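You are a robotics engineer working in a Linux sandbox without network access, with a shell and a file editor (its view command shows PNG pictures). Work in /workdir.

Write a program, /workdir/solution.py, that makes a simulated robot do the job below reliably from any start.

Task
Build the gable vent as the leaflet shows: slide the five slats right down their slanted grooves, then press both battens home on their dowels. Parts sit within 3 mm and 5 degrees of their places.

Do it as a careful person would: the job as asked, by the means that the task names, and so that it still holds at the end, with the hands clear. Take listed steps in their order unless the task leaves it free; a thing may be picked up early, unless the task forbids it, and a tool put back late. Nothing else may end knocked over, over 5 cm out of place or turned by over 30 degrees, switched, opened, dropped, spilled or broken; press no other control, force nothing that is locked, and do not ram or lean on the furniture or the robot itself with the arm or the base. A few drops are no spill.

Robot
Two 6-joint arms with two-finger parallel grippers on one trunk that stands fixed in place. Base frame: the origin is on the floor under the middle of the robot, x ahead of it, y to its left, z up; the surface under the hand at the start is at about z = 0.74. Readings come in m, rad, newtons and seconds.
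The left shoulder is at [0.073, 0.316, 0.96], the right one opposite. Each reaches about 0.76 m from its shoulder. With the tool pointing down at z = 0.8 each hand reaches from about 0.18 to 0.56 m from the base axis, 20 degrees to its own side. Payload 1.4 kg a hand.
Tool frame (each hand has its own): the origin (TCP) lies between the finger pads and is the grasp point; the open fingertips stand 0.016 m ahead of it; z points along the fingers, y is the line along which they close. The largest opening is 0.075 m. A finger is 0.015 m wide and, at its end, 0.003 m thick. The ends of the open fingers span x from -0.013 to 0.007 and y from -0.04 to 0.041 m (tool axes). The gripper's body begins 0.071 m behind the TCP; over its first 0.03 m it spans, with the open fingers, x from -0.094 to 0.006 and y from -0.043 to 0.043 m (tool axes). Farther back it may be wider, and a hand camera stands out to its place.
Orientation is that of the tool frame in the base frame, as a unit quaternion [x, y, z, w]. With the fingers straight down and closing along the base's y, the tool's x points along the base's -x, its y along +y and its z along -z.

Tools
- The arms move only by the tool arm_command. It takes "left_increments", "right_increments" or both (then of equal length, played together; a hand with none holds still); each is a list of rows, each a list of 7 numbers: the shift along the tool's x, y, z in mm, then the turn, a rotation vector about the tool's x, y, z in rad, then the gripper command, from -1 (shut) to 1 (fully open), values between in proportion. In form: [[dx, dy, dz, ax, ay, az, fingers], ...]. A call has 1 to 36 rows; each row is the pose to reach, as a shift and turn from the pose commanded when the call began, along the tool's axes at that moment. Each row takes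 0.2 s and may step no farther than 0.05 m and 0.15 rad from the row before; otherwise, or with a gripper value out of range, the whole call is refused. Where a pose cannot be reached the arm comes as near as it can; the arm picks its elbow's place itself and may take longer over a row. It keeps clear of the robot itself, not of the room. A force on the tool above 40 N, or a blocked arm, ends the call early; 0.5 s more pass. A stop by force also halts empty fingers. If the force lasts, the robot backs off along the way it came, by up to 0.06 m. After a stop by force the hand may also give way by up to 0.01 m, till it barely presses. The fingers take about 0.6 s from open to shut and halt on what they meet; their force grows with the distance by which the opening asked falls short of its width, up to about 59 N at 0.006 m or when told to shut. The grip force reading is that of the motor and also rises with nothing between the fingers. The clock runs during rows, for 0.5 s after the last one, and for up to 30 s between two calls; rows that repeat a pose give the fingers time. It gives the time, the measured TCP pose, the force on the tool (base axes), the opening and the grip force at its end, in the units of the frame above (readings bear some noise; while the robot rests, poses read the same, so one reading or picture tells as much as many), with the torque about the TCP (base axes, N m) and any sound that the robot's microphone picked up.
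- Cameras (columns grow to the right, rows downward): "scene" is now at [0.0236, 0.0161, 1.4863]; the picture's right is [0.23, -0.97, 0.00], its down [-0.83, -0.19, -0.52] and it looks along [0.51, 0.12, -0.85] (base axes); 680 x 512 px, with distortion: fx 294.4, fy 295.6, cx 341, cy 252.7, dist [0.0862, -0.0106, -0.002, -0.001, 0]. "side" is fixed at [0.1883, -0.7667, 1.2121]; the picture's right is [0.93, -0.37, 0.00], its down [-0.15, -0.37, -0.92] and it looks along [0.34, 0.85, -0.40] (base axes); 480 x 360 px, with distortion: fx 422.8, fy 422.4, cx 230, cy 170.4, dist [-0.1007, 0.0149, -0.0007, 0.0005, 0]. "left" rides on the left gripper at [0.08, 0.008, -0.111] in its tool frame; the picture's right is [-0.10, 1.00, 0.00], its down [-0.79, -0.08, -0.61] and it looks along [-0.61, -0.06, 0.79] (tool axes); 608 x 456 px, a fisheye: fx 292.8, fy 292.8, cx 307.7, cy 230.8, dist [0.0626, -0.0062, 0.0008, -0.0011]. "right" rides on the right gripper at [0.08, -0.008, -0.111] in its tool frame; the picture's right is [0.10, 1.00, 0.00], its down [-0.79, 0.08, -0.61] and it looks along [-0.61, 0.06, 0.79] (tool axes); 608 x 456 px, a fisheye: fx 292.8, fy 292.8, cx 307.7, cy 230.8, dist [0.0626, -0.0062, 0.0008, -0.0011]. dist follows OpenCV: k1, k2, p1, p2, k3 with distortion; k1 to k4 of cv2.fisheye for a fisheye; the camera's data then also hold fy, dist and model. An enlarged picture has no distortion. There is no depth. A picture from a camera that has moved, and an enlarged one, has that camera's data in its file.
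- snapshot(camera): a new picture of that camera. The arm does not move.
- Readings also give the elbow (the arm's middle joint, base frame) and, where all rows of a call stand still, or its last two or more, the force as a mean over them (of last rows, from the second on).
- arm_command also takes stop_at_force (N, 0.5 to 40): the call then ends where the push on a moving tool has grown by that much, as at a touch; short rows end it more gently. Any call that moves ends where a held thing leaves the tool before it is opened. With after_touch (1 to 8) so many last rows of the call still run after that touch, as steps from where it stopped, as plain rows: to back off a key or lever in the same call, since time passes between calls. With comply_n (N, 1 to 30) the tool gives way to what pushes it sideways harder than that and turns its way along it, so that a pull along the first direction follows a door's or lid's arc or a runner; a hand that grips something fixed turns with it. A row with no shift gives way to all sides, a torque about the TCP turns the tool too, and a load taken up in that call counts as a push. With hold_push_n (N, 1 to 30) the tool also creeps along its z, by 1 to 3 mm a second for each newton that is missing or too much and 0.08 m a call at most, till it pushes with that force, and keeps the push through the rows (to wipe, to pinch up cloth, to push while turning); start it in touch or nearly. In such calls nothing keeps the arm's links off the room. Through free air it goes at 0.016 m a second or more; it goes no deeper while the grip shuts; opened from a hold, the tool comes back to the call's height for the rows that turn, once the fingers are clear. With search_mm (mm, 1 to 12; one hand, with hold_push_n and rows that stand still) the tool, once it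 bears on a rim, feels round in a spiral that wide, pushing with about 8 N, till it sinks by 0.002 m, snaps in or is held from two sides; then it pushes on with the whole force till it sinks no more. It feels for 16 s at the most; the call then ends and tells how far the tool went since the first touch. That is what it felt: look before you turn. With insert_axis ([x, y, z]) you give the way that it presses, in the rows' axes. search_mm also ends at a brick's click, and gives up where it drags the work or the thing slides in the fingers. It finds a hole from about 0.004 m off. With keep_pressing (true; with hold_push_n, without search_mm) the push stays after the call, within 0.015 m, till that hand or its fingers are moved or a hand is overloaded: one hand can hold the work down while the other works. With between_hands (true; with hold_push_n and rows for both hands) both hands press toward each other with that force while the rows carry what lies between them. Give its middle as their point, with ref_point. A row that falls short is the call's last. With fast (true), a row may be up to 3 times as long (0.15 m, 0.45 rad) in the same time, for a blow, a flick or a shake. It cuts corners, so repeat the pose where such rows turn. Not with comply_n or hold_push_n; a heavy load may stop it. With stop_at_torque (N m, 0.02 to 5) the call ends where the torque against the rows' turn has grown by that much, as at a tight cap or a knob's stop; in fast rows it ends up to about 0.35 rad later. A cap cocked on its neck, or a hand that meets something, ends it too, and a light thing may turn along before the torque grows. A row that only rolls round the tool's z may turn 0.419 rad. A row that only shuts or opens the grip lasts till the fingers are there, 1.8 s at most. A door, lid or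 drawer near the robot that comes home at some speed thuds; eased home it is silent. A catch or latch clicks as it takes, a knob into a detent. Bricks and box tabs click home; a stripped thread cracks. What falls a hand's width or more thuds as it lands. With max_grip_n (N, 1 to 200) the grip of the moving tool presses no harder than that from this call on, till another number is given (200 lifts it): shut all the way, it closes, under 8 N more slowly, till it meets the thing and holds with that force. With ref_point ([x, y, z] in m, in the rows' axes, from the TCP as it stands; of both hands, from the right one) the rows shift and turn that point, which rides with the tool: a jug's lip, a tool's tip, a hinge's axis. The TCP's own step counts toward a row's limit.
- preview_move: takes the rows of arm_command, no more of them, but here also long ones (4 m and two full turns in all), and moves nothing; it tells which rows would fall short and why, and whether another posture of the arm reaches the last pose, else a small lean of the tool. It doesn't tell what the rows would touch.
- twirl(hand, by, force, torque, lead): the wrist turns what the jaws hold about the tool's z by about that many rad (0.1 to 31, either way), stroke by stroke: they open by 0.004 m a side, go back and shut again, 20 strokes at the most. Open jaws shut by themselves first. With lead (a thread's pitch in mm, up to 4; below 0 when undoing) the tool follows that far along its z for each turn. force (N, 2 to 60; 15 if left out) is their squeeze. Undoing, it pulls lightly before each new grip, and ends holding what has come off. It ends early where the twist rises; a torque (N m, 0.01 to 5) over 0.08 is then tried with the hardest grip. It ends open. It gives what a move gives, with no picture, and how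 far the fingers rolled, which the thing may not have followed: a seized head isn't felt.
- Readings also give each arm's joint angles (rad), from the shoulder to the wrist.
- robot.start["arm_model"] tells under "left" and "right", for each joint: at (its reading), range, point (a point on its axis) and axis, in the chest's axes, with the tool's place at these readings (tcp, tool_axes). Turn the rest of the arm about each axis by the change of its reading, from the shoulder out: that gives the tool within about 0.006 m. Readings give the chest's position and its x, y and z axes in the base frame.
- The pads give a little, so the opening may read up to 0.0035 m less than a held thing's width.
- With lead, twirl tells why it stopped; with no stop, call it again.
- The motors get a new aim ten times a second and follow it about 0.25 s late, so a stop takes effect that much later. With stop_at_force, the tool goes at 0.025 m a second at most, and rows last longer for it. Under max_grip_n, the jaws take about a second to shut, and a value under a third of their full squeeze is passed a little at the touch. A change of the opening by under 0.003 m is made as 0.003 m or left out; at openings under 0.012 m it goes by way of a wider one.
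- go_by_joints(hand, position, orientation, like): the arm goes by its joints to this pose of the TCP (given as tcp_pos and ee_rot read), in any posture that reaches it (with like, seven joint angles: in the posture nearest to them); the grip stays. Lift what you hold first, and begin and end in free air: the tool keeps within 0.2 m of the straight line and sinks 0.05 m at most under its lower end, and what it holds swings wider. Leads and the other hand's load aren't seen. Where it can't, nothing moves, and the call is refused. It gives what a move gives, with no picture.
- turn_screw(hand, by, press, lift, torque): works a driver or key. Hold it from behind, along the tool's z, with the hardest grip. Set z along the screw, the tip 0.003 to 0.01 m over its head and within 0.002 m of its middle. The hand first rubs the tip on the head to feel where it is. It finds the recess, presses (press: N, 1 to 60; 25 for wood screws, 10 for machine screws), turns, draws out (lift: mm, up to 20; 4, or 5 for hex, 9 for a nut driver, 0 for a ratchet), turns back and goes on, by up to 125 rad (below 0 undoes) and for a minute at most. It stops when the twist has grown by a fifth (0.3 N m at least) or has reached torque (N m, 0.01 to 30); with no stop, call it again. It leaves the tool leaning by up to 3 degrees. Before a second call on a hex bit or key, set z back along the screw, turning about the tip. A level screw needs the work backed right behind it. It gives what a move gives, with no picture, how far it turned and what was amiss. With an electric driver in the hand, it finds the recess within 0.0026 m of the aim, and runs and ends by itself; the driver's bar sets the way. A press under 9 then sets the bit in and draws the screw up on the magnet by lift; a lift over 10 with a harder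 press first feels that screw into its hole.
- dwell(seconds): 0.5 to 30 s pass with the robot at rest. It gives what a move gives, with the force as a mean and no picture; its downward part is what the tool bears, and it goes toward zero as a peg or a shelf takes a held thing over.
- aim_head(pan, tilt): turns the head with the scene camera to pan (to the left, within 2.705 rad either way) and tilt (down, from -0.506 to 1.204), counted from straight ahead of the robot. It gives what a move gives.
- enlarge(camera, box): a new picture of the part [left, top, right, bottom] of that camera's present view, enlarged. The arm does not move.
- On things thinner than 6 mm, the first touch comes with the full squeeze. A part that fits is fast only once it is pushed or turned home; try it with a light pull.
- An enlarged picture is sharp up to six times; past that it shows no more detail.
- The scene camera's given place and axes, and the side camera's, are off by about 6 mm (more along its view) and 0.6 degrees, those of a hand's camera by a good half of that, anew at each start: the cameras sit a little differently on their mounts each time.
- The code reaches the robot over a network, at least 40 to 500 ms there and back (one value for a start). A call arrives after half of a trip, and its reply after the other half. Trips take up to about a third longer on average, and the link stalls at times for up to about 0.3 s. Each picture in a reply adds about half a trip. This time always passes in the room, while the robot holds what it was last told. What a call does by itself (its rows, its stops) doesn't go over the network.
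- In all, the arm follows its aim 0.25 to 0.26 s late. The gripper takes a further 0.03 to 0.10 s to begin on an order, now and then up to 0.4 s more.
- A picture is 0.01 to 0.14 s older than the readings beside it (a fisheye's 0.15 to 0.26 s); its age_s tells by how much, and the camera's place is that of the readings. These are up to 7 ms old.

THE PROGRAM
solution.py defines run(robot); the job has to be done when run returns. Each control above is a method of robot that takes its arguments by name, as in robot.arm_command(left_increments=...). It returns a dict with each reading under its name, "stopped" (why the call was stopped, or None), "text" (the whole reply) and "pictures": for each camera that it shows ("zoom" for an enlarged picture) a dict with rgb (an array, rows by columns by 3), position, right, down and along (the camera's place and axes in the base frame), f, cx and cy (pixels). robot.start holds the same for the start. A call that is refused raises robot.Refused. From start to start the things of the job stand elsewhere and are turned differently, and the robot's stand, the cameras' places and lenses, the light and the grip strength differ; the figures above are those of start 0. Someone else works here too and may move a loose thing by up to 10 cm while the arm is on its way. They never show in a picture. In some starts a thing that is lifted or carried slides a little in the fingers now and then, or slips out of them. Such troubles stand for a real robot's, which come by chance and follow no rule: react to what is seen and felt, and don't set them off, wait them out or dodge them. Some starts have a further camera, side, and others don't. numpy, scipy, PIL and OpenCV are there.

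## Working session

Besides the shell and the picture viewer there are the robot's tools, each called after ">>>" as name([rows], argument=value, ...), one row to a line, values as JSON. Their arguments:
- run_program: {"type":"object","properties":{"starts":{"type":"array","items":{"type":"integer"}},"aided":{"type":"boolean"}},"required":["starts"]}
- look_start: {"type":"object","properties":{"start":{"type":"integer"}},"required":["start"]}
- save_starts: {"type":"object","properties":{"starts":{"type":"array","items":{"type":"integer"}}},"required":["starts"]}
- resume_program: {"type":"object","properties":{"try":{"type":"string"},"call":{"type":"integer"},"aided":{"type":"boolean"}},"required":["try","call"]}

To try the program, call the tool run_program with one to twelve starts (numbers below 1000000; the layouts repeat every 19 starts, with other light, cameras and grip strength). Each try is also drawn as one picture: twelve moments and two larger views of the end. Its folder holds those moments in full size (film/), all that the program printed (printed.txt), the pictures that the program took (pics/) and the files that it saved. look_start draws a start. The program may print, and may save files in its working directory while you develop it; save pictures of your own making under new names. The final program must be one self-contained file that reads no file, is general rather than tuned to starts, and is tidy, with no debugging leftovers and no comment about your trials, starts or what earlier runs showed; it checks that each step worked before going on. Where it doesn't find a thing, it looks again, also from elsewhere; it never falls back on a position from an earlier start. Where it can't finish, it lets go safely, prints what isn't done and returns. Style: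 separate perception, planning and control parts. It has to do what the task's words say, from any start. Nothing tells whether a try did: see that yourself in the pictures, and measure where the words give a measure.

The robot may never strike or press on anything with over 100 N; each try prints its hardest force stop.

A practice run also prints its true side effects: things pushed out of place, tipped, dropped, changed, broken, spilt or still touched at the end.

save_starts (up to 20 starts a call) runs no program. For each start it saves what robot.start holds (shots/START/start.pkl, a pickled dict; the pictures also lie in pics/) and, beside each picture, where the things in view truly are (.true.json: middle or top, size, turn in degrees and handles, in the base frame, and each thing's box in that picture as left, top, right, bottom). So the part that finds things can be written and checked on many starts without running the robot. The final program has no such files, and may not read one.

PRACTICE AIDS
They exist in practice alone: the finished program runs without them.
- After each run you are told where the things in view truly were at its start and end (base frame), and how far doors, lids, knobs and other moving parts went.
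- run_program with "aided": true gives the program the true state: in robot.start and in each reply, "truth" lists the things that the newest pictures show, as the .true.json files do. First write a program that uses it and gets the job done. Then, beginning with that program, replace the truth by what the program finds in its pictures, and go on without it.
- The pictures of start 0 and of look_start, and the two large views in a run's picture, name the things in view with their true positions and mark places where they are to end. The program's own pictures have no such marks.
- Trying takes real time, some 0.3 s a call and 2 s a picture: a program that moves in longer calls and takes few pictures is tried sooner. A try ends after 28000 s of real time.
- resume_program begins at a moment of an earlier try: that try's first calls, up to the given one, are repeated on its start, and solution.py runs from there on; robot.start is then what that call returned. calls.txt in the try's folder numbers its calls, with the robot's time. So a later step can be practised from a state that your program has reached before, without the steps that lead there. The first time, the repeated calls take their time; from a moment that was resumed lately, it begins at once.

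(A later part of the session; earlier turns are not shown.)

```bash
cd /workdir; cat src/f_bench.py src/e_arm.py
```

```text
# =============================================================================
# Perception: what stands where on the bench
# =============================================================================

SEEN = 0.58          # the support from which a body counts as seen
ENOUGH_EDGES = 12    # with less than this in view, nothing is concluded
STILL = on_bench(1 * MM, 0.3 * DEG)
NUDGED = on_bench(4 * MM, 1.5 * DEG)
ASKEW = (6 * MM, 6 * MM, 10 * MM, 5 * DEG, 7 * DEG, 2 * DEG)
UNMOVED = spreads(0.4 * MM, 0.08 * DEG)
IN_HAND = (3 * MM, 0.5 * MM, 3 * MM, 0.7 * DEG, 2 * DEG, 0.4 * DEG)
SLID = (8 * MM, 0.5 * MM, 6 * MM, 0.7 * DEG, 5 * DEG, 0.4 * DEG)
IN_SLOT = (2 * MM, 2.5 * MM, 0, 4.5 * DEG, 0, 0.4 * DEG)
IN_GROOVE = (1 * MM, 0.3 * MM, 8 * MM, 0.3 * DEG, 2.5 * DEG, 0.1 * DEG)
HALF_IN = (2 * MM, 1.5 * MM, 14 * MM, 3 * DEG, 2.5 * DEG, 0.3 * DEG)
ON_DOWELS = (0.4 * MM, 0.4 * MM, 4 * MM, 1 * DEG, 1.5 * DEG, 0.15 * DEG)


class Bench:
    """The world model, and the looking that keeps it up to date."""

    AREA = (0.22, -0.75), (0.82, 0.75)
    WORK_DEPTH = 0.40

    def __init__(self, rig):
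        self.rig = rig
        self.frame = Body(FRAME, shift(z=FRAME_TOP))
        self.rack = Body(RACK, flat(0, 0, RACK_SLAT_Z, -90 * DEG))
        self.slats = [Body(SLAT, rack_slot(slot), base=self.rack) for slot in range(GROOVES)]
        self.battens = [Body(BATTEN, shift(z=BATTEN_Z)) for _ in range(2)]
        self.found = []
        self.fallen = None   # a batten that has fallen and is not known to lie flat on the bench
        self.head, self.wide_view = None, None
        self.front = None
        for arm in rig.arms:
            arm.lens = self._lens_place(arm, rig.robot.start['pictures'][arm.side])

    @staticmethod
    def _lens_place(arm, data):
        """Finds where a hand camera sits on its gripper from the way that it sees the open fingers."""
        reported = inverse(arm.reading) @ reported_place(data)
        lens = Estimate(reported, spreads(3.5 * MM, 0.35 * DEG))
        scene = Scene([Picture(data, lens, matter=darkness)], [Body(FINGERS, np.eye(4))])
        scene.search(lens)
        scene.refine([lens])
        return Estimate(lens.pose if scene.support()[0] > 0.7 else reported, base=arm.hand)

    def bodies(self):
        everything = [self.frame, self.rack, *self.slats, *self.battens]
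        return [body for body in everything if any(body.rides_on(root) for root in self.found) or self.is_held(body)]

    def is_held(self, body):
        return any(body.rides_on(arm.hand) for arm in self.rig.arms)

    def riders(self, root):
        return [body for body in (self.frame, *self.slats, *self.battens) if body.rides_on(root)]

    def racked(self):
        """The slats that stand in the rack, from the nearest to the farthest."""
        return sorted(self.riders(self.rack), key=lambda slat: slat.local[1, 3])

    def empty_slots(self):
        slots = [rack_slot(slot) for slot in range(GROOVES)]
        return [slot for slot in slots if all(abs(slat.local[1, 3] - slot[1, 3]) > RACK_PITCH / 2 for slat in self.racked())]

    def fitted(self):
        """The parts on the frame, each with its groove or stile."""
        return {part: int(np.sign(part.local[0, 3])) if part.shape is BATTEN
                else round((part.local - slat_seat(0))[1:3, 3].sum() / GROOVE_PITCH)
                for part in self.slats + self.battens if part.base is self.frame}

    def seat(self, part):
        return (slat_seat if part.shape is SLAT else batten_seat)(self.fitted()[part])

    def empty_grooves(self):
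        """In the leaflet's order."""
        return [groove for groove in reversed(range(GROOVES)) if groove not in map(self.fitted().get, self.slats)]

    def empty_stiles(self):
        return [stile for stile in (-1, 1) if stile not in map(self.fitted().get, self.battens)]

    def take_up(self, arm, part, hold):
        """Notes that a hand has a part, with the tool at `hold` in the part's axes."""
        self.found = [root for root in self.found if root is not part]
        self.fallen = None if part is self.fallen else self.fallen
        part.base, part.local = arm.hand, inverse(hold)
        arm.load, arm.held_gap = part, arm.gap

    def put_down(self, arm, base, local):
        part, arm.load = arm.load, None
        part.base, part.local = base, local
        if base is None:
            self.found.append(part)

    def lose(self, arm):
        """Notes that a load has fallen: it is taken to lie below the hand until it has been found."""
        part, arm.load = arm.load, None
        self.fallen = part if part.shape is BATTEN else self.fallen
        part.base, part.local = None, level(part.pose, FRAME_TOP if part is self.frame else BATTEN_Z)

    def hand_picture(self, arm):
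        data = self.rig.call('snapshot', camera=arm.side)['pictures'][arm.side]
        arm.hand.loosen(UNMOVED if arm.is_placed else arm.calibration.spread(arm.joints))
        return Picture(data, arm.lens, self.rig.screens())

    def head_picture(self, low, high):
        """An enlarged picture of a part of the bench."""
        corners = self.wide_view.pixels(box_corners((*low, BENCH_Z), (*high, BENCH_Z + 0.09)))
        box = np.clip([corners.min(0), corners.max(0)], 0, self.wide_view.size - 1).astype(int).ravel().tolist()
        return Picture(self.rig.call('enlarge', camera='scene', box=box)['pictures']['zoom'], self.head, self.rig.screens())

    def head_pictures(self):
        (near, right), (far, left) = self.AREA
        edges = np.linspace(right, left, 5)
        return [self.head_picture((near + 0.06, a), (far - 0.06, b)) for a, b in zip(edges, edges[1:])]

    def aim_head(self):
        self.rig.call('aim_head', pan=0.0, tilt=1.0)
        data = self.rig.call('snapshot', camera='scene')['pictures']['scene']
        self.head = Estimate(reported_place(data), (4 * MM, 4 * MM, 7 * MM) + (0.5 * DEG,) * 3)
        self.wide_view = Picture(data, self.head)

    def measure_front(self):
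        """The bench's front edge is where the picture gets darker toward the robot all along a line."""
        xs, ys = np.arange(0.2, 0.42, 2 * MM), np.linspace(-0.35, 0.35, 70)
        grid = np.stack(np.meshgrid(xs, ys, [BENCH_Z]), -1)[:, :, 0]
        brightness = np.log(self.wide_view.sample(self.wide_view.pixels(grid))[..., 1] + 20)
        self.front = xs[2 + np.argmax(np.percentile(brightness[:, 4:] - brightness[:, :-4], 30, axis=0))]

    def find(self, root, pictures, reach=None, also=(), least=SEEN):
        """Seeks a thing that rests on the bench, anywhere or within reach of its last place.
        The estimates in `also` are refined along with it. Returns whether it was found with more than the `least` support."""
        riders = self.riders(root)
        known = [body for body in self.bodies() if not body.rides_on(root)]
        middle, points, outward = top_outline(root, riders)
        low, high = np.array(self.AREA)
        if reach is not None:
            span = reach + np.hypot(*np.abs(points).max(0))
            low, high = np.maximum(low, middle[:2, 3] - span), np.minimum(high, middle[:2, 3] + span)
        scene = Scene(pictures, known + riders + [root] * (root not in riders))
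        estimates = [root, *also]
        before, results = [estimate.local for estimate in estimates], []
        for x, y, yaw in PlanView(pictures, middle[2, 3], low, high, known).matches(points, outward, 5):
            for angle in yaw + np.array([0, np.pi]):
                turned = abs(wrap(angle - yaw_of(middle)))
                if turned > np.pi / 2 and not (root is self.frame and len(riders) == 1):
                    continue
                for estimate, local in zip(estimates, before):
                    estimate.local = local
                root.local = flat(x, y, middle[2, 3], angle) @ inverse(middle) @ root.local
                root.loosen(on_bench(6 * MM, 2 * DEG))
                scene.refine(estimates, riders, reaches=(8, 6, 4, 3, 2, 2))
                share, expected = scene.support(riders)
                results.append((share * min(1, expected / ENOUGH_EDGES), [estimate.local for estimate in estimates]))
        share, places = max(results, key=lambda result: result[0])
        for estimate, local in zip(estimates, places if share > least else before):
            estimate.local = local
        root.loosen(NUDGED)
        if share > least and root not in self.found:
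            self.found.append(root)
        note('find', root, share, [round(r[0], 2) for r in results])
        return share > least

    def seek(self, root, pictures, also=()):
        """Seeks a missing thing wherever it may be. Returns whether it was found."""
        if root.shape is SLAT:
            return self.find_slat(root, pictures)
        if root is self.fallen:
            return self.find_batten(root, pictures)
        return self.find(root, pictures, also=also)

    def find_slat(self, slat, pictures):
        """Seeks a fallen slat in the rack's empty slots and in the next groove."""
        places = [(self.rack, slot, (12 * MM, *IN_SLOT[1:])) for slot in self.empty_slots()]
        places += [(self.frame, slat_seat(groove) @ shift(z=height), spread) for groove in self.empty_grooves()[:1]
                   for height, spread in ((0, IN_GROOVE), (35 * MM, HALF_IN))]
        return self.try_places(Scene(pictures, self.bodies() + [slat]), slat, places, SEEN)

    def find_batten(self, batten, pictures):
        """Seeks a fallen batten flat on the bench, and then on top of other things or leaning on them."""
        batten.local = level(batten.pose, BATTEN_Z)
        if self.find(batten, pictures, least=0.88):
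            self.fallen = None
            return True
        _, points, outward = top_outline(batten, [batten])
        others = [body for body in self.bodies() if body.shape is BATTEN]
        places = [(None, flat(x, y, BATTEN_Z + rise, yaw), ASKEW) for rise in np.array([8, 38, 68]) * MM for x, y, yaw
                  in PlanView(pictures, BATTEN_Z + rise + BATTEN_SIZE[2] / 2, *self.AREA, others).matches(points, outward, 4)]
        if self.try_places(Scene(pictures, self.bodies() + [batten]), batten, places, 0.7):
            self.found.append(batten)
        return batten in self.found

    @staticmethod
    def try_places(scene, part, places, least):
        """Seeks a part around each of some (base, pose on that, spread) and puts it at the best place, if that has
        more than the `least` support. Returns whether there was one."""
        results = [(least, part.base, part.local)]
        for part.base, part.local, spread in places:
            scene.search(part.loosen(spread), [part])
            share, expected = scene.support([part])
            results.append((share * min(1, expected / ENOUGH_EDGES), part.base, part.local))
        share, part.base, part.local = max(results, key=lambda result: result[0])
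        note('places', part, md(to_vector(inverse(level(part.pose, 0)) @ part.pose)), [round(r[0], 2) for r in results])
        return share > least

    def missing(self):
        roots = [self.frame, self.rack] + [part for part in self.slats + self.battens if part.base is None]
        return [root for root in roots if root not in self.found and self.riders(root)]

    def survey(self):
        """Checks on everything with the head camera and seeks what is missing. Learns how this camera truly stands."""
        pictures = self.head_pictures()
        scene = Scene(pictures, self.bodies())
        for root in list(self.found):
            scene.refine([root.loosen(NUDGED)], self.riders(root))
            share, expected = scene.support(self.riders(root)) if self.riders(root) else (0, 0)
            root.local = root.prior
            note('survey', root, share, expected)
            if expected > ENOUGH_EDGES and share < 0.5:
                self.found.remove(root)
            elif expected > ENOUGH_EDGES and share < 0.88:
                self.find(root, pictures, 0.13, least=share + 0.08)
        for root in self.missing():
            if self.seek(root, pictures, also=[] if self.found else [self.head]) and self.front is None:
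                for other in self.found:
                    other.loosen(on_bench(20 * MM, 3 * DEG))
                Scene(pictures, self.bodies()).refine([self.head, *self.found])

    def look(self, arms, loose=(), learn=True):
        """Places the hands by what their cameras see, and refines the `loose` (estimate, spread) pairs with them.
        Returns the scene."""
        pictures = [self.hand_picture(arm) for arm in arms]
        scene = Scene(pictures, self.bodies())
        resting = [body for body in scene.bodies if not self.is_held(body)]
        placed, shifted = [], False
        for arm, picture in zip(arms, pictures):
            if not arm.is_placed:
                scene.search(arm.hand, resting, [picture])
            shifted |= scene.search_wider(arm.hand, Calibration.WIDEST, resting, [picture])
            if any(self.bears_out(scene, self.riders(root), [picture]) for root in self.found):
                placed.append(arm)
            else:
                arm.hand.local = arm.hand.prior
        for root in self.found:
            root.loosen(NUDGED if shifted else STILL)
        for estimate, spread in loose:
            scene.search(estimate.loosen(spread), self.riders(estimate))
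        for arm in placed:
            if arm.load is not None and len(placed) > 1 and not arm.is_placed:
                scene.search(arm.hand)
        estimates = [estimate for estimate, _ in loose]
        estimates += [root for root in self.found if root not in estimates and self.bears_out(scene, self.riders(root))]
        bodies = [body for body in scene.bodies if any(body.rides_on(estimate) for estimate in estimates)]
        scene.refine(estimates + [arm.hand for arm in placed], bodies)
        if any([scene.slide(arm.load) for arm in placed if arm.load in estimates]):
            note('slid')
            scene.refine(estimates + [arm.hand for arm in placed], bodies)
        for arm in placed:
            arm.sighted(learn)
        if shifted: note('shifted')
        watch(scene, arms, placed, estimates)
        return scene

    def inspect(self, arms, root, loose=(), again=True):
        """Looks at a thing that is worked on. If it isn't where it was, it counts as missing and the step has to be
        begun `again`; or else it is sought nearby."""
        before = [estimate.local for estimate, _ in loose]
        scene = self.look(arms, loose)
        parts = self.riders(root) if root is self.rack else [root]
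        for slat in parts if root is self.rack else ():
            if self.belies(scene, slat, 0.65):
                scene.search(slat.loosen(IN_SLOT), [slat])
        if any(self.belies(scene, part) for part in parts):
            for (estimate, _), local in zip(loose, before):
                estimate.local = local
            if again or not self.find(root, scene.pictures, 0.13):
                self.found.remove(root)
                raise Setback('a thing is not where it was')
        return scene

    @staticmethod
    def belies(scene, body, least=0.5):
        share, expected = scene.support([body])
        return expected > ENOUGH_EDGES and share < least

    @staticmethod
    def bears_out(scene, bodies, pictures=None, least=SEEN):
        share, expected = scene.support(bodies, pictures) if bodies else (0, 0)
        return share > least and expected > ENOUGH_EDGES


# =============================================================================
# Control: moving the arms
# =============================================================================

FULL_OPENING = 75 * MM
OUT_OF_REACH = 'out of reach'


class Setback(Exception):
    """A step did not work out."""


class Arm:
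    """One arm. Its methods take the poses at which the tool is truly to be, not those that it would read."""

    TRAIL = np.array([2.5, 6.0, 1.5, 0.0, 4.0, 2.2]) * 1e-3   # how far friction lets each joint trail its aim
    STIFFNESS = np.array([80.0, 80.0, 80.0, 10.0, 10.0, 10.0])   # N m for each rad that a joint trails its aim
    ROW_SHIFT, ROW_TURN = 30 * MM, 0.1

    def __init__(self, rig, side):
        self.rig, self.side = rig, side
        self.model = ArmModel(side, rig.robot.start)
        self.calibration = Calibration(self.model)
        self.hand, self.lens = Estimate(np.eye(4)), None
        self.correction, self.is_placed = np.eye(4), False
        self.load, self.held_gap = None, 0.0
        self.read(rig.robot.start)
        self.aim, self.slack, self.opening = self.joints, np.zeros(6), self.gap
        self.free_lead = np.zeros(6)

    def read(self, reply):
        self.reading = pose(Rotation.from_quat(reply[self.side + '_ee_rot']).as_matrix(), reply[self.side + '_tcp_pos'])
        self.joints = self.model.joints(self.reading)
        self.gap = reply[self.side + '_finger_gap']
        self.force = np.array(reply[self.side + '_ft_force'])
        self.hand.local = self.calibration.tool(self.joints) @ self.correction

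    @property
    def pose(self):
        return self.hand.pose

    def sighted(self, learn):
        """Takes over the place at which vision has just put the hand."""
        if learn:
            self.calibration.learn(self.joints, self.pose, self.hand.doubt)
        self.correction = inverse(self.calibration.tool(self.joints)) @ self.pose
        self.is_placed = True

    def joints_for(self, tool):
        return self.calibration.joints(tool @ inverse(self.correction))

    def room_at(self, tool):
        return self.calibration.room(self.calibration.joints(tool))

    def solids(self, joints=None, opening=None):
        """(estimate, solid) pairs of the links and the gripper, as they stand or at other joint angles."""
        hand = self.hand if joints is None else Estimate(self.calibration.tool(joints))
        links = self.calibration.links(self.joints if joints is None else joints)
        gripper = gripper_solids(round(self.gap if opening is None else opening, 3))
        return [(Estimate(link), solid) for link, solid in zip(links, LINKS)] + [(hand, solid) for solid in gripper]

    def _rows(self, start, aims):
        back, fingers = inverse(self.model.tool(start)), float(np.clip(2 * self.opening / FULL_OPENING - 1, -1, 1))
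        rows, last = [], np.zeros(3)
        for aim in aims:
            offset, rotation = np.split(to_vector(back @ self.model.tool(aim)), 2)
            last = min(rotation, rotation - 2 * np.pi * unit(rotation), key=lambda v: np.linalg.norm(v - last))
            rows.append([*(offset / MM).tolist(), *last.tolist(), fingers])
        return {self.side + '_increments': rows}

    def _play(self, aims, **options):
        """Sends joint aims as rows. Returns why they were cut short, if they were."""
        self.is_placed = False
        for first in range(0, len(aims), 30):
            reply = self.rig.call('arm_command', **self._rows(self.aim, aims[first:first + 30]), **options)
            for aim in aims[first:first + 30]:
                self.slack, self.aim = np.clip(self.slack + aim - self.aim, -self.TRAIL, self.TRAIL), aim
            if reply['stopped'] or OUT_OF_REACH in reply['text']:
                self.aim, self.slack = self.joints, np.zeros(6)
                return reply['stopped'] or OUT_OF_REACH
        return None

    def may_follow(self, path):
        """Whether the robot itself finds every one of these joint readings in reach and clear of its body."""
        some = path[np.unique(np.linspace(0, len(path) - 1, 20).astype(int))]
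        return 'fall short' not in self.rig.call('preview_move', **self._rows(self.joints, some))['text']

    @property
    def lead(self):
        """How far the aim lies beyond the joints, to make up for weight and other loads."""
        return self.aim - self.slack - self.joints

    def follow(self, path, pace=1.0, lead=None, may_stop=False):
        """Goes through joint readings, keeping the present lead unless another is given, and comes to rest."""
        lead, slack, last, corners = self.lead if lead is None else lead, self.slack, self.joints, [self.aim]
        for joints in path:
            share = smoothstep(np.abs(joints - last), 0.5e-3, 2e-3)
            slack, last = slack + share * (self.TRAIL * np.sign(joints - last) - slack), joints
            corners.append(joints + lead + slack)
        fine = np.vstack([np.linspace(a, b, 8, endpoint=False) for a, b in zip(corners, corners[1:])] + [corners[-1]])
        tools = self.model.tool(fine)
        steps = [max(distance / self.ROW_SHIFT, angle / self.ROW_TURN) for distance, angle in map(apart, tools, tools[1:])]
        progress = np.r_[0, np.cumsum(steps)] / pace + np.arange(len(fine)) * 1e-9
        count = int(np.ceil(1.25 * progress[-1]))
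        time = np.arange(1, count + 1) / count
        eased = (time - 0.25 * np.sin(2 * np.pi * time) / (2 * np.pi)) * progress[-1]
        aims = np.stack([np.interp(eased, progress, column) for column in fine.T], -1)
        stopped = self._play([*aims, aims[-1], aims[-1]])
        distance, angle = apart(self.reading, self.model.tool(path[-1]))
        if self.has_dropped():
            raise Setback(f'the {self.side} hand has lost its load')
        if distance > 70 * MM or angle > 20 * DEG:
            self.aim, self.slack = self.joints, np.zeros(6)
            raise Setback(f'the {self.side} arm did not get where it should')
        if stopped and not may_stop and (stopped != OUT_OF_REACH or distance > 10 * MM or angle > 3 * DEG):
            raise Setback(f'the {self.side} arm was stopped: {stopped}')

    def glide(self, *targets, pace=0.4, lead=None):
        """Goes in straight lines through the targets."""
        path = []
        for start, end in zip((self.pose,) + targets, targets):
            distance, angle = apart(start, end)
            count = int(max(distance / (15 * MM), angle / 0.08)) + 1
            path += [self.joints_for(blend(start, end, (i + 1) / count)) for i in range(count)]
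        if self.calibration.room(np.array(path)).min() < min(-0.1, self.calibration.room(self.joints) - 0.02):
            raise Setback(f'the {self.side} arm does not reach that far')
        self.follow(path, pace, lead)
        note('    glide', self.side[0], len(path), md(to_vector(inverse(targets[-1]) @ self.pose)), self.force, 'room %.2f' % self.calibration.room(self.joints))

    def settle(self, target, within=1.2 * MM, tries=4):
        """Corrects until the tool is at the target; a turn counts as the shift that it makes 0.1 m away."""
        last = np.inf
        for _ in range(tries):
            distance, angle = apart(self.pose, target)
            if distance < within and angle * 0.1 < within * 0.6:
                return
            if distance > max(0.85 * last, 8 * MM):
                raise Setback(f'something is in the way of the {self.side} hand')
            last = distance
            self.glide(target)

    def travel(self, path):
        """Goes a long way through free air, slowing down at each corner."""
        self.aim, self.correction = self.joints + self.slack, np.eye(4)
        for corner in path:
            self.follow([corner])
        self.free_lead = self.lead

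    def press(self, force, lead):
        """Leans on what the tool touches with a force, given in the base's axes, and then eases off to that lead."""
        slopes = (self.model.tool(self.joints + 1e-5 * np.eye(6)) - self.model.tool(self.joints))[:, :3, 3] / 1e-5
        self.follow([self.joints], 0.4, lead + slopes @ force / self.STIFFNESS, may_stop=True)
        note('press', force, self.force, self.gap * 1000)
        self.follow([self.joints], 0.6, lead)

    def has_dropped(self):
        return self.load is not None and self.gap < self.held_gap / 2

    def open(self, opening):
        self.opening = opening
        self._play([self.aim] * 3)

    def close(self, force=200):
        self.opening = 0.0
        self._play([self.aim] * 6, max_grip_n=force)


class Rig:
    """The robot: two arms and its cameras."""

    def __init__(self, robot):
        self.robot, self.snaps = robot, 0
        self.left, self.right = Arm(self, 'left'), Arm(self, 'right')
        self.arms = (self.left, self.right)

    def other(self, arm):
        return self.left if arm is self.right else self.right

    def call(self, control, **arguments):
        try:
            reply = getattr(self.robot, control)(**arguments)
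        except self.robot.Refused as refusal:
            raise Setback(f'{control} was refused: {refusal}') from refusal
        self.snaps += any('heard' in line and 'snap' in line for line in reply['text'].splitlines())
        if 'left_tcp_pos' in reply:
            for arm in self.arms:
                arm.read(reply)
        return reply

    def screens(self):
        return self.left.solids() + self.right.solids()
```

```bash
cd /workdir; cat src/h_grips.py; cat src/zdev.py; cat show.sh brief.sh
```

```text
# =============================================================================
# Planning: how to hold the parts, and where the frame and the rack have to stand
# =============================================================================

FINGERTIP = 17 * MM
EITHER_END = turn('z', np.array([0, np.pi]))
SLAT_GRIP_Z = SLAT_SIZE[2] / 2 - 4 * MM
BATTEN_GRIP_Z = 21 * MM - BATTEN_SIZE[2] / 2
WALL_GRIP_Z = -16 * MM
POISED, LET_GO = 120 * MM, np.arange(14, 44, 3) * MM   # heights of a slat over its seat, along the groove
# One corner dips into its groove and is pushed against the groove's back; then the other end follows.
SLAT_ENTRY = ((110.5 * MM, 58 * MM, 5 * DEG), (110.5 * MM, 36 * MM, 5 * DEG), (118.5 * MM, 36 * MM, 5 * DEG),
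              (118 * MM, 30 * MM, 2 * DEG), (116 * MM, 24 * MM, 0, -1 * MM), (114 * MM, 18 * MM, 0, 0))
SLAT_RELEASE_OPENING = 18 * MM
PLAY = 18 * MM   # how much wider than a part the fingers stand as they go round it
SLAT_SLANT, BATTEN_SLANT = 4 * DEG, 9 * DEG


def holds(offsets, height, leans):
    """Tool poses in the axes of a part that lies along x and is taken from above, and how awkward each one is."""
    pairs = list(itertools.product(np.array(offsets) * MM, np.array(leans) * DEG))
    return (np.array([shift(offset, 0, height) @ turn('y', lean) @ FINGERS_DOWN for offset, lean in pairs]),
            np.array([abs(offset) / 0.1 + abs(lean) / (60 * DEG) for offset, lean in pairs]))


SLAT_HOLDS = holds((0, -30, 30), SLAT_GRIP_Z, (0, -10, 10, -20))
BATTEN_HOLDS = holds((0, -30, 30, -60, 60), BATTEN_GRIP_Z, (0, -12, 12, -24, 24))
WALL_HOLDS = holds((0, -40, 40, -80, 80), WALL_GRIP_Z, (0, -20, 20))
PUSHES = np.array([shift(offset * MM) @ turn('x', tilt * DEG) @ turn('y', lean * DEG) @ turn('z', yaw * DEG) @ FINGERS_DOWN
                   for offset, tilt, lean, yaw in itertools.product(range(-105, 106, 15), (0, -15, 15, -30),
                                                                    (0, -12, 12, -24, 24), range(0, 360, 90))])
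RAILS = [shift(y=side * (FRAME_SIZE[1] - WALL) / 2) for side in (-1, 1)]
STILES = [shift(side * (FRAME_SIZE[0] - WALL) / 2) @ turn('z', 90 * DEG) for side in (-1, 1)]


def slat_entry(side, outward, height, roll, across=-1.8 * MM):
    """A slat's pose in its seat's axes, given by the lower corner of the end that goes in first."""
    return (shift(side * outward, across, height) @ turn('y', side * roll)
            @ shift(-side * SLAT_SIZE[0] / 2, 0, SLAT_SIZE[2] / 2))


def cheapest(options, costs):
    if not np.isfinite(costs).any():
        raise Setback('a step is out of reach')
    return options[np.unravel_index(np.argmin(costs), costs.shape)]


def release_height(groove, hold):
    """How far over its seat a slat has to be let go for the gripper to stay clear of the frame."""
    points = skin_of(tuple(gripper_solids(SLAT_RELEASE_OPENING)), 5 * MM)
    walls = [(np.eye(4), solid) for solid in FRAME.solids]
    return next((height for height in LET_GO
                 if nearest(apply(slat_seat(groove) @ shift(z=height) @ hold, points), walls) > 4 * MM), LET_GO[-1])


def footprint(body, over=0.0):
    """Points that cover in plan what of a body stands higher than `over` on the bench."""
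    points = apply(body.pose, skin_of(tuple(body.shape.solids), 30 * MM))
    points = points[points[:, 2] > BENCH_Z + over]
    return points[np.unique(np.round(points[:, :2] / (8 * MM)), axis=0, return_index=True)[1]]


def outline_gaps(frames, points):
    """For each frame pose, the distance in plan from the frame to the nearest of the points."""
    gaps = np.full(len(frames), np.inf)
    for point in points:
        local = np.einsum('nji,nj->ni', frames[:, :2, :2], point[:2] - frames[:, :2, 3])
        gaps = np.minimum(gaps, (np.abs(local) - FRAME_SIZE[:2] / 2).max(1))
    return gaps


def crowding(part, tools, width, boxes, size):
    """The cost of the open gripper's nearness to a box on the bench: poses of the box x tool poses in the part's axes."""
    points = apply_each(tools, skin_of(tuple(gripper_solids(width + PLAY)), 12 * MM))
    low = np.ma.masked_where(points[..., 2:].repeat(2, -1) > BENCH_Z + size[2] + 4 * MM - part.pose[2, 3], points[..., :2])
    least, most = (np.reshape(bound(-2).filled(0), (-1, 2)) for bound in (low.min, low.max))
    boxes = inverse(part.pose) @ boxes
    offsets, halves, axes = boxes[:, None, :2, 3] - (least + most) / 2, (most - least) / 2, boxes[:, :2, :2]
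    gaps = np.maximum(np.abs(offsets) - halves - np.abs(axes)[:, None] @ size[:2] / 2,
                      np.abs(offsets @ axes) - halves @ np.abs(axes) - size[:2] / 2).max(-1)
    return np.where(gaps < 2 * MM, np.inf, 100 * np.maximum(8 * MM - gaps, 0)).reshape(-1, *tools.shape[:-2])


class Planner:
    """Chooses holds, and places for the frame and the rack, so that every step is within the arms' reach."""

    LATER = 2.5             # the cost of a batten that needs a further move of the frame
    MEANWHILE = 6.0         # the cost of holding a batten while the frame is moved
    MOVE = 0.6              # the cost of one move of the frame
    LIFTS = ((40 * MM, 0.0), (110 * MM, 0.7), (0.0, 0.4))

    def __init__(self, space):
        self.space, self.bench, self.rig, self.strain = space, space.bench, space.rig, space.strain

    def fitting(self, arm, seats, stages, usual, fresh):
        """The cost of bringing a part to each seat by way of some poses: seats x holds x the part's two ways round.
        Unless a fresh part is meant, the hold that the arm has on its load is the only one."""
        tools, costs = usual if fresh or arm.load is None else (inverse(arm.load.local)[None], np.zeros(1))
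        ways = [seats[:, None, None] @ (stage @ EITHER_END @ tools[:, None]) for stage in stages]
        return np.max([self.strain(arm, way) for way in ways], 0) + costs[:, None]

    def slat_fitting(self, frames, groove):
        stages = shift(z=LET_GO[2]), slat_entry(-1, *SLAT_ENTRY[0]), slat_entry(1, *SLAT_ENTRY[0])
        return self.fitting(self.rig.left, frames @ slat_seat(groove), stages, SLAT_HOLDS, False)

    def batten_fitting(self, frames, stile, fresh=False):
        costs = self.fitting(self.rig.right, frames @ batten_seat(stile), (shift(), shift(z=35 * MM)), BATTEN_HOLDS, fresh)
        return np.minimum(costs, self.MEANWHILE + BATTEN_HOLDS[1][:, None]) if fresh else costs

    def taking(self, arm, place, usual, slant):
        """The ways to take a resting part with each usual hold, and their costs.
        The fingers may come in askew by `slant`: the part rights itself as they shut."""
        slants, pivot = np.repeat([0, -slant, slant], 2), shift(z=usual[0][0, 2, 3])
        tools = (pivot @ turn('x', slants) @ np.tile(EITHER_END, (3, 1, 1)) @ inverse(pivot))[:, None] @ usual[0]
        costs = np.maximum(self.strain(arm, place @ tools), self.strain(arm, shift(z=25 * MM) @ place @ tools))
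        return tools, costs + 3.5 * np.abs(slants)[:, None]

    def slat_holds(self, place, groove):
        """The holds on a slat that stands in the rack, and what it costs to take and fit it with each."""
        tools, costs = self.taking(self.rig.left, place, SLAT_HOLDS, SLAT_SLANT)
        return tools, costs + self.slat_fitting(self.bench.frame.pose[None], groove)[0].min(1)

    def batten_taking(self, batten, frames):
        """The ways to take a batten, and their costs for each frame pose."""
        tools, costs = self.taking(self.rig.right, batten.pose, BATTEN_HOLDS, BATTEN_SLANT)
        other = self.bench.battens[batten is self.bench.battens[0]]
        size = FRAME_SIZE + (0, 0, BATTEN_SIZE[2])
        if other.base is self.bench.frame:
            frames, size = frames @ shift(np.sign(other.local[0, 3]) * 4.5 * MM), size + (9 * MM, 0, 0)
        elif other.base is None:
            costs = costs + np.minimum(crowding(batten, tools, BATTEN_SIZE[1], other.pose[None], BATTEN_SIZE), 1.0)
        return tools, costs + crowding(batten, tools, BATTEN_SIZE[1], frames, size)

    def batten_hold(self, batten, stile):
        tools, (costs,) = self.batten_taking(batten, self.bench.frame.pose[None])
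        return cheapest(tools, costs + self.batten_fitting(self.bench.frame.pose[None], stile, fresh=True)[0].min(1))

    def fallen_hold(self, stiles):
        """The hold by which the batten that lies on other things is best picked up."""
        batten, frame = self.bench.fallen, self.bench.frame.pose[None]
        tools, costs = self.taking(self.rig.right, batten.pose, BATTEN_HOLDS, BATTEN_SLANT)
        costs = costs + np.min([self.batten_fitting(frame, stile, fresh=True)[0].min(1) for stile in stiles], 0)
        others = [body for body in self.bench.bodies() if body is not batten]
        gaps = np.array([[self._leeway(batten.pose @ tool, BATTEN_SIZE[1], others) for tool in row] for row in tools])
        return cheapest(tools, costs + 500 * np.maximum(2 * MM - gaps, 0))

    def _pulls(self, frames):
        """For each pull of the rack toward the robot: the pose of its farthest slat, and which frame poses allow it."""
        rack, slats = self.bench.rack.pose, self.bench.racked()
        outline = apply(inverse(rack), np.vstack([footprint(body) for body in (self.bench.rack, *slats)]))
        allowed = np.ones(len(frames), bool)
        least_gap = np.minimum(12 * MM, outline_gaps(frames, apply(rack, outline)))
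        for pull in np.arange(0, 131, 10) * MM:
            moved = rack @ shift(y=-pull)
            if pull:
                on_bench_yet = apply(moved, (0, outline[:, 1].min(), 0))[0] > self.bench.front - 35 * MM
                allowed = allowed & on_bench_yet & (outline_gaps(frames, apply(moved, outline)) >= least_gap)
            yield pull, moved @ slats[-1].local, allowed

    def rack_pull(self, groove):
        """How far the rack should come toward the robot, along its length, for its slats to be within reach."""
        costs = {pull: self.slat_holds(place, groove)[1].min() + 0.4 * (pull > 0) + 4 * pull
                 for pull, place, allowed in self._pulls(self.bench.frame.pose[None]) if allowed[0]}
        return min(costs, key=costs.get)

    def rack_handle(self, distance):
        """The slat by which the rack is best slid that far, and the hold on it."""
        arm, slid = self.rig.left, self.bench.rack.pose @ shift(y=distance)
        options = []
        for slat in self.bench.racked():
            tools, costs = self.taking(arm, slat.pose, SLAT_HOLDS, SLAT_SLANT)
            costs = np.maximum(costs, self.strain(arm, slid @ slat.local @ tools)) + 2 * SLAT_HOLDS[1]
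            options.append((slat, tools, costs + abs(slat.local[1, 3])))
        slat, tools, costs = min(options, key=lambda option: option[2].min())
        return slat, cheapest(tools, costs)

    def slat_supply(self, frames):
        """For each frame pose, the cost of getting at the farthest slat in the rack."""
        cost = np.full(len(frames), np.inf)
        for _, place, allowed in self._pulls(frames):
            taking = (self.taking(self.rig.left, place, SLAT_HOLDS, SLAT_SLANT)[1] + SLAT_HOLDS[1]).min()
            cost = np.where(allowed, np.minimum(cost, taking), cost)
            if taking == 0:
                break
        return cost

    def batten_costs(self, frames, stiles):
        """What it costs to take a batten and put it on a stile: a list of (batten, stile, cost for each frame pose).
        The other batten's cost on the other stile is included."""
        arm, costs = self.rig.right, {}
        battens = [batten for batten in self.bench.battens if batten.base is not self.bench.frame]
        for batten in battens:
            taking = None if batten is arm.load else self.batten_taking(batten, frames)[1].min(1)
            for stile in stiles:
                fitting = self.batten_fitting(frames, stile, fresh=taking is not None).min(2)
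                costs[batten, stile] = (fitting if taking is None else fitting + taking).min(1)
        return [(batten, stile, cost + sum(np.minimum(later, self.LATER) for (b, s), later in costs.items()
                                           if b is not batten and s != stile))
                for (batten, stile), cost in costs.items() if arm.load in (None, batten)]

    def next_batten(self, stiles):
        """The batten to fit next, and its stile. Taking the nearer one first makes room for the frame."""
        frame = self.bench.frame.pose
        return min(self.batten_costs(frame[None], stiles), key=lambda c: c[2][0] + 3 * apart(c[0].pose, frame)[0])[:2]

    def parking(self, arm):
        """Where the arm can best set its load down: a slat in the rack, a batten on a free part of the bench.
        Returns what the part then rides on, and its pose on that."""
        bench, part = self.bench, arm.load
        if part.shape is SLAT:
            base, places = bench.rack, np.array(bench.empty_slots())
        else:
            xs, ys, yaws = bench.front + np.arange(0.16, 0.27, 0.05), np.arange(-0.55, 0.56, 0.05), np.arange(-40, 41, 20) * DEG
            base, skin, things = None, skin_of(tuple(BATTEN.solids), 20 * MM), self.space.resting()
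            places = [flat(x, y, BATTEN_Z, yaw) for x, y, yaw in itertools.product(xs, ys, yaws)]
            places = np.array([place for place in places if nearest(apply(place, skin), things) > 40 * MM])
        places = places.reshape(-1, 1, 4, 4) @ EITHER_END
        tools = (places if base is None else base.pose @ places) @ inverse(part.local)
        return base, cheapest(places, self.strain(arm, tools) + self.strain(arm, shift(z=40 * MM) @ tools) + tools[..., 0, 3])

    def pushing(self, part, heights):
        """The arm that can best push a fitted part home with shut fingertips, and its tool's pose in the part's axes.
        A batten is pushed by its higher end; a slat, which would jam, only somewhat nearer to that."""
        frame, slope = self.bench.frame.pose, heights[0] - heights[1]
        size, spot = (SLAT_SIZE, np.clip(8 * slope, -0.06, 0.06)) if part.shape is SLAT else (BATTEN_SIZE, np.copysign(0.11, slope))
        tools, seat = shift(z=size[2] / 2) @ PUSHES @ shift(z=-FINGERTIP), frame @ self.bench.seat(part)
        costs = np.abs(PUSHES[:, 0, 3] - spot) / 0.06 + np.arccos(-PUSHES[:, 2, 2]) / (40 * DEG)
        costs = np.array([costs + np.max([self.strain(arm, seat @ shift(z=rise) @ tools) for rise in (0, heights.max() + 20 * MM)], 0)
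                          if arm.load is None else costs + np.inf for arm in self.rig.arms])
        gripper = skin_of(tuple(gripper_solids(0.0)), 6 * MM)
        others = [(body.pose, solid) for body in self.bench.riders(self.bench.frame) if body is not part for solid in body.shape.solids]
        for side, index in zip(*np.unravel_index(np.argsort(costs, axis=None)[:200], costs.shape)):
            if np.isfinite(costs[side, index]) and nearest(apply(seat @ tools[index], gripper), others) > 4 * MM:
                return self.rig.arms[side], tools[index]
        raise Setback('a part that has to be pushed is out of reach')

    def service(self, frames, grooves, stiles):
        """The cost of the remaining work for each frame pose; infinite where not even its next part can be done."""
        battens = np.min([cost for *_, cost in self.batten_costs(frames, stiles)], 0) / 2
        if not grooves:
            return battens
        slats = np.max([self.slat_fitting(frames, groove).min((1, 2)) for groove in {grooves[0], grooves[-1]}], 0)
        if self.rig.left.load is None and self.bench.racked():
            slats = slats + self.slat_supply(frames)
        return slats + np.minimum(battens, self.LATER)

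    def _neighbours(self):
        return [body for body in self.bench.bodies() if not body.rides_on(self.bench.frame) and not self.bench.is_held(body)]

    def _gaps(self, frames, over=0.0):
        """For each frame pose, the room to spare beside the things that stand higher than `over` on the bench."""
        return outline_gaps(frames, [point for body in self._neighbours() for point in footprint(body, over)])

    @staticmethod
    def _leeway(tool, width, bodies):
        """How far a gripper that is open for a part of that width stays from the bodies, up to 5 mm."""
        points = apply(tool, skin_of(tuple(gripper_solids(width + PLAY)), 12 * MM))
        return nearest(points, [(body.pose, solid) for body in bodies for solid in body.shape.solids], 5 * MM)

    def _depths(self, frames):
        """How far each frame pose reaches toward the robot and away from it."""
        half = np.abs(frames[:, 0, :2]) @ FRAME_SIZE[:2] / 2
        return frames[:, 0, 3] - half, frames[:, 0, 3] + half

    def _spots(self):
        """Poses at which the frame can be put down, and how tight each one is."""
        spots = np.array([flat(0, y, FRAME_TOP, yaw) for y in np.arange(-0.2, 0.17, 0.01) for yaw in np.arange(-180, 180, 10) * DEG])
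        spots[:, 0, 3] = self.bench.front + self._depths(spots)[1]
        spots = np.vstack([shift(margin * MM) @ spots for margin in (-15, -4, 8, 25, 45, 65, 85, 105, 125, 145)])
        spots = spots[self._depths(spots)[1] < self.space.far_limit()]
        gaps = self._gaps(spots)
        tightness = 25 * (np.maximum(30 * MM - gaps, 0) + np.maximum(self.bench.front + 8 * MM - self._depths(spots)[0], 0))
        return spots[gaps > 10 * MM], tightness[gaps > 10 * MM]

    def _way(self, arm, hold, goal, lift):
        """Frame poses from its place to the goal if it can be taken there at that height, else None."""
        start = level(self.bench.frame.pose, FRAME_TOP + lift)
        shares = np.linspace(0, 1, 13)
        turned = wrap(yaw_of(goal) - yaw_of(start))
        near_limit, far_limit = self.bench.front * (lift == 0), self.space.far_limit() + 10 * MM
        for angle, inward, sideways in itertools.product((turned, turned - np.sign(turned) * 2 * np.pi),
                                                         (0, 0.04, 0.08), (0, -0.03, 0.03)):
            way = start @ turn('z', angle * shares)
            way[:, :2, 3] += np.outer(shares, (goal - start)[:2, 3]) + np.outer(np.abs(np.sin(np.pi * shares)) ** 0.7, (-inward, sideways))
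            near, far = self._depths(way)
            if near.min() > min(near_limit, near[0], near[-1]) - 10 * MM and far.max() < far_limit and arm.room_at(way @ hold).min() > 0.1:
                gaps = self._gaps(way, max(lift - 22 * MM, 0))
                if (gaps.min() >= min(15 * MM, gaps[0] - 2 * MM, gaps[-1] - 2 * MM)
                        and all(self._leeway(place @ hold, WALL, self._neighbours()) > 4 * MM for place in (*way[2::2], goal))):
                    return list(way)
        return None

    def frame_move(self, arms, grooves, stiles, thrifty=True, elsewhere=False):
        """The next move of the frame as (arm, hold, poses), or None where it is best left as it stands.
        With `elsewhere`, its present place has proved to be a bad one."""
        here, loaded = self.bench.frame.pose, len(grooves) < GROOVES
        staying = self.service(here[None], grooves, stiles)[0] + 3 * elsewhere
        if staying < (self.MOVE if thrifty and not loaded else 1.5):
            return None
        spots, tightness = self._spots()
        walls = RAILS if loaded else RAILS + STILES
        grips = [(wall @ end @ tool, self.MOVE + cost) for wall in walls for end in EITHER_END for tool, cost in zip(*WALL_HOLDS)]
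        in_the_way = self._neighbours() + [batten for batten in self.bench.battens if batten.base is self.bench.frame]
        choices = [(arm, hold, cost) for hold, cost in grips for arm in arms]
        strains = np.array([self.strain(arm, spots @ hold) + tightness for arm, hold, _ in choices]) / 2
        prices = np.array([cost for *_, cost in choices])[:, None]
        to_go = serving = self.service(spots, grooves, stiles)
        for _ in range(2):
            to_go = np.minimum(to_go, (strains + prices + (strains + to_go).min(1, keepdims=True, initial=np.inf)).min(0) + 0.3)
        turns = np.abs(wrap(np.arctan2(spots[:, 1, 0], spots[:, 0, 0]) - yaw_of(here)))
        distances = np.linalg.norm((spots - here)[:, :2, 3], axis=1)
        to_go = np.where(turns < 25 * DEG, serving, to_go) + 3 * (elsewhere & (turns < 20 * DEG) & (distances < 40 * MM))
        costs = to_go + strains + prices + distances + (1.0 if loaded else 0.05) * turns
        costs = costs + np.array([self.strain(arm, here @ hold) / 2 if self._leeway(here @ hold, WALL, in_the_way) > 4 * MM else np.inf
                                  for arm, hold, _ in choices])[:, None]
        best, least = None, staying
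        for index in np.argsort(costs, axis=None)[:400]:
            (arm, hold, _), goal, cost = choices[index // len(spots)], spots[index % len(spots)], costs.flat[index]
            for lift, extra in self.LIFTS[2:] if loaded else self.LIFTS:
                way = self._way(arm, hold, goal, lift) if cost + extra < least else None
                if way is not None:
                    best, least = (arm, hold, way), cost + extra
        note('frame move', staying, least, best and [best[0].side, best[1], best[2][-1]])
        return best

# ---- development only
import pickle,time as _time
_f=open('out.txt','w');_n=[0];_B=[None];_T=[{}]
np.set_printoptions(precision=1,suppress=True,linewidth=200,sign=' ')
def _name(b):
    B=_B[0]
    if b is B.frame: return 'frame'
    if b is B.rack: return 'rack'
    if b in B.slats: return 'slat%d'%B.slats.index(b)
    if b in B.battens: return 'batten%d'%B.battens.index(b)
    return 'est'
def md(v): return np.r_[v[:3]*1000,v[3:]/DEG]
def _fmt(a):
    if isinstance(a,Body): return _name(a)+'@'+_fmt(a.pose)
    if isinstance(a,np.ndarray) and a.shape==(4,4): return '(%.0f,%.0f,%.0f|%.1f)'%(*(a[:3,3]*1000),yaw_of(a)/DEG)
    if isinstance(a,(float,np.floating)): return '%.3g'%a
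    if isinstance(a,(list,tuple)): return '['+' '.join(map(_fmt,a))+']'
    return str(a)
def note(*a): _f.write('#%d '%_n[0]+' '.join(map(_fmt,a))+'\n');_f.flush()
def overlay(scene,pic,S=1.5):
    im=cv2.resize(np.clip(pic.rgb[...,::-1],0,255).astype('u1'),None,fx=S,fy=S,interpolation=cv2.INTER_CUBIC)
    for o in scene.outlines(None,[pic]):
        o.measure(2)
        for p,a in zip(o.pixels,o.agreement()):
            cv2.circle(im,tuple((((p+.5)*S-.5)*16).astype(int)),12,(0,255,0) if a>.5 else (255,0,255),-1,cv2.LINE_AA,4)
    return im
def watch(scene,arms,placed,estimates):
    B=_B[0]
    s=' '.join('%s:%s'%(_name(e),'/'.join('%.2f(%d)'%scene.support(B.riders(e),[p]) for p in scene.pictures)) for e in estimates if B.riders(e))
    note('look',*['%s%s%s'%(a.side[0],'' if a in placed else '?',md(to_vector(inverse(a.hand.prior)@a.pose))) for a in arms],s)
    ims=[overlay(scene,p) for p in scene.pictures];H=min(i.shape[0] for i in ims)
    cv2.imwrite('look%03d.jpg'%_n[0],np.hstack([i[:H] for i in ims]),[cv2.IMWRITE_JPEG_QUALITY,88])
_call=Rig.call
def _logged(self,control,**k):
    r=_call(self,control,**k);_n[0]+=1
    if 'truth' in r: _T[0]=r['truth']
    heard=[l for l in r['text'].split('\n') if 'heard' in l or 'short' in l]
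    if control=='preview_move' and not heard: return r
    if r.get('stopped') or heard: note('  !',control,r.get('stopped'),*heard)
    if 'hold_push_n' in k: note('  press',r['text'].split('time_s')[0][:600].replace('\n',' '),r['right_ft_force'],r['left_ft_force'])
    return r
Rig.call=_logged
_init=Bench.__init__
def _init2(self,rig): _B[0]=self;_init(self,rig)
Bench.__init__=_init2
def truths(*names):
    for t in _T[0]:
        if any(n in t['name'] for n in names): note('   truth',t['name'],str(t['centre']),t['yaw'],t['tilt'])
def seated(k):
    fr=[t for t in _T[0] if t['name']=='vent frame']
    if not fr: return
    F=flat(*fr[0]['centre'][:2],FRAME_TOP,fr[0]['yaw']*DEG)@slat_seat(k)
    c=[(apply(inverse(F),t['centre'])*1000,t['tilt']) for t in _T[0] if t['name']=='cedar slat']
    if c: note('   truth seat',*min(c,key=lambda x:np.linalg.norm(x[0])))
_recover=Job.recover
def _recover2(self,*a,**k):
    r=self.rig.robot;self.rig.robot=None;w=self.bench.wide_view;self.bench.wide_view=None
    class P(pickle._Pickler):
        def persistent_id(s,o): return ('cls',o.__name__) if isinstance(o,type) and o.__name__ in globals() and globals()[o.__name__] is o and o.__module__==Job.__module__ else None
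    try: P(open('state%03d.pkl'%_n[0],'wb'),2).dump(self)
    except Exception as e: note('pickle failed',e)
    self.rig.robot=r;self.bench.wide_view=w
    return _recover(self,*a,**k)
Job.recover=_recover2
_watch=watch
def watch(scene,arms,placed,estimates):
    _watch(scene,arms,placed,estimates)
    B=_B[0]
    with open('scenes.pkl','ab') as f:
        pickle.dump(dict(n=_n[0],cams=[(a.side,p.camera.pose,a.pose,a.reading,a.gap) for a,p in zip(arms,scene.pictures)],
          bodies=[(_name(b),b.pose,None if b.base is None else 'hand' if B.is_held(b) else _name(b.base)) for b in scene.bodies],
          screens=[(e.pose,s.corners) for e,s in scene.pictures[0].screens]),f)
def traced(e):
    if not isinstance(e,Setback):
        import traceback;note('Traceback',''.join(traceback.format_exception(e))[-1500:])
#!/bin/bash
# show.sh run [from call] [width]: condensed log
f=$(ls -d /workdir/runs/$1* | tail -1)/out.txt
grep -v -E "^#[0-9]+ (look|    glide|align)|preview_move" $f | awk -v n=${2:-0} '{c=substr($1,2)+0; if(c>=n)print}' | cut -c1-${3:-150} | head -${4:-60}
#!/bin/bash
# brief.sh run prefix: only the unusual lines of every start
for d in /workdir/runs/$1*; do echo "== $(basename $d) calls $(wc -l < $d/calls.txt) refused $(grep -c preview_move $d/out.txt) moves $(grep -c ' frame frame' $d/out.txt) rack $(grep -cE '^#[0-9]+ rack ' $d/out.txt) h: $(grep -E '^#[0-9]+ heights' $d/out.txt | sed 's/.*\[//;s/\].*//' | awk '{printf "%s ", ($1>$2?$1:$2)}') press: $(grep -E '^#[0-9]+ press' $d/out.txt | awk -F'[][]' '{split($2,a," ");printf "%s ",a[3]}') entries $(grep -c entered $d/out.txt)"; grep -E "SETBACK|  ! arm|Traceback" $d/out.txt | grep -v "None heard: snap" | cut -c1-${2:-140} | head -${3:-6}; tail -3 $d/printed.txt 2>/dev/null | cut -c1-200; done
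```

```bash
cd /workdir; ./show.sh 029_start57 205 200 60; echo ------; ./show.sh 029_start61 255 200 90
```

```text
#225 entered [  2.1   2.   14.    2.1   1.7  14.3]
#225    truth cedar batten [0.551, -0.022, 0.826] -77 0
#225    truth cedar batten [0.543, -0.273, 0.748] 78 0
#229 entered [ 14.2   2.2  14.8  14.5   2.1   2.7]
#229    truth cedar batten [0.563, -0.019, 0.821] -77 3
#229    truth cedar batten [0.543, -0.273, 0.748] 78 0
#230 SETBACK the batten did not find its dowels
#240 survey frame@(522,102,804|-76.5) 0.957 370
#240 survey rack@(468,448,787|-73.8) 0 0
#240 survey batten1@(547,-264,748|-11.9) 0.947 49.8
#267 entered [ 0.2  0.2  8.8  0.2  0.6  7.1]
#267    truth cedar batten [0.549, -0.024, 0.82] -77 0
#267    truth cedar batten [0.543, -0.273, 0.748] 78 0
#268   ! arm_command None heard: snap
#268 press [ -0.  -0. -20.] [-0.4 -0.2 16.6] 31.2
#274 heights [ 0.4  0. ] 0.856 70.9
#274    truth cedar batten [0.549, -0.024, 0.812] -77 0
#274    truth cedar batten [0.543, -0.273, 0.748] 78 0
#274 frame move 3.1 1.4 [left (0,-143,-16|180.0) (460,-30,804|-80.0)]
#286 carried frame@(455,-32,803|-79.2)
#286    truth vent frame [0.452, -0.029, 0.779] -79 0
#290 frame frame@(456,-24,804|-78.7)
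#290    truth vent frame [0.452, -0.031, 0.779] -79 0
#290 take batten [   0.    0.   13.    0.  156.    0.]
#325 entered [ 0.3  0.2  6.   0.3  0.   5.9]
#325    truth cedar batten [0.475, -0.149, 0.812] -79 0
#325    truth cedar batten [0.43, 0.087, 0.818] 101 1
#326   ! arm_command None heard: snap
#326 press [ -0.  -0. -20.] [-0.7 -0.5 17. ] 31.2
#332 heights [ 0.5  0.6] 0.837 68.5
#332    truth cedar batten [0.475, -0.149, 0.812] -79 0
#332    truth cedar batten [0.43, 0.087, 0.812] 101 1
------
#265 entered [ 2.1 -0.  14.4  2.1 -0.2 14.1]
#265    truth cedar batten [0.52, -0.152, 0.826] -79 0
#265    truth cedar batten [0.522, -0.387, 0.748] 88 0
#269 entered [  4.7   0.2  14.4   4.7   0.5  14.2]
#269    truth cedar batten [0.522, -0.151, 0.826] -79 1
#269    truth cedar batten [0.522, -0.387, 0.748] 88 0
#274 entered [  6.1   0.4  14.4   6.1   1.4  13.9]
#274    truth cedar batten [0.523, -0.15, 0.826] -79 0
#274    truth cedar batten [0.522, -0.387, 0.748] 88 0
#275 SETBACK the batten did not find its dowels
#284 survey rack@(490,266,787|-88.1) 0 0
#284 survey batten1@(517,-391,748|-3.2) 0.954 99.6
#284 survey frame@(495,-39,804|-80.0) 0.959 347
#298 entered [  2.8   1.4  14.    2.8   0.8  13.3]
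#298    truth cedar batten [0.521, -0.15, 0.826] -79 0
#298    truth cedar batten [0.522, -0.387, 0.748] 88 0
#302 entered [  6.5   1.6  14.1   6.5   0.4  13.1]
#302    truth cedar batten [0.524, -0.15, 0.826] -79 0
#302    truth cedar batten [0.522, -0.387, 0.748] 88 0
#307 entered [  7.4   0.6  14.3   7.4   3.8  13.5]
#307    truth cedar batten [0.525, -0.149, 0.826] -80 0
#307    truth cedar batten [0.522, -0.387, 0.748] 88 0
#308 SETBACK the batten did not find its dowels
#317 survey rack@(490,266,787|-88.1) 0 0
#317 survey batten1@(517,-390,748|-3.3) 0.954 99.6
#317 survey frame@(495,-39,804|-79.9) 0.959 347
#333 entered [ 0.9 -0.4  6.3  0.9  0.2  5.5]
#333    truth cedar batten [0.518, -0.151, 0.818] -79 1
#333    truth cedar batten [0.522, -0.387, 0.748] 88 0
#334   ! arm_command None heard: snap
#334 press [ -0.  -0. -20.] [-0.6 -1.2 16.4] 31.1
#340 heights [ 0.1  0.9] 0.765 57.6
#340    truth cedar batten [0.517, -0.151, 0.812] -79 0
#340    truth cedar batten [0.522, -0.387, 0.748] 88 0
#340 take batten [-30.   0.  13.   0. 156.   0.]
#379 entered [ 0.1 -0.2  6.4  0.1 -0.   5.4]
#379    truth cedar batten [0.517, -0.151, 0.812] -79 0
#379    truth cedar batten [0.473, 0.085, 0.818] 101 2
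#380   ! arm_command None heard: snap
#380 press [ -0.  -0. -20.] [-0.6  0.8 17.1] 31.1
#386 heights [ 0.7  0.7] 0.867 71.7
#386    truth cedar batten [0.517, -0.151, 0.812] -79 0
#386    truth cedar batten [0.473, 0.085, 0.812] 101 1
```

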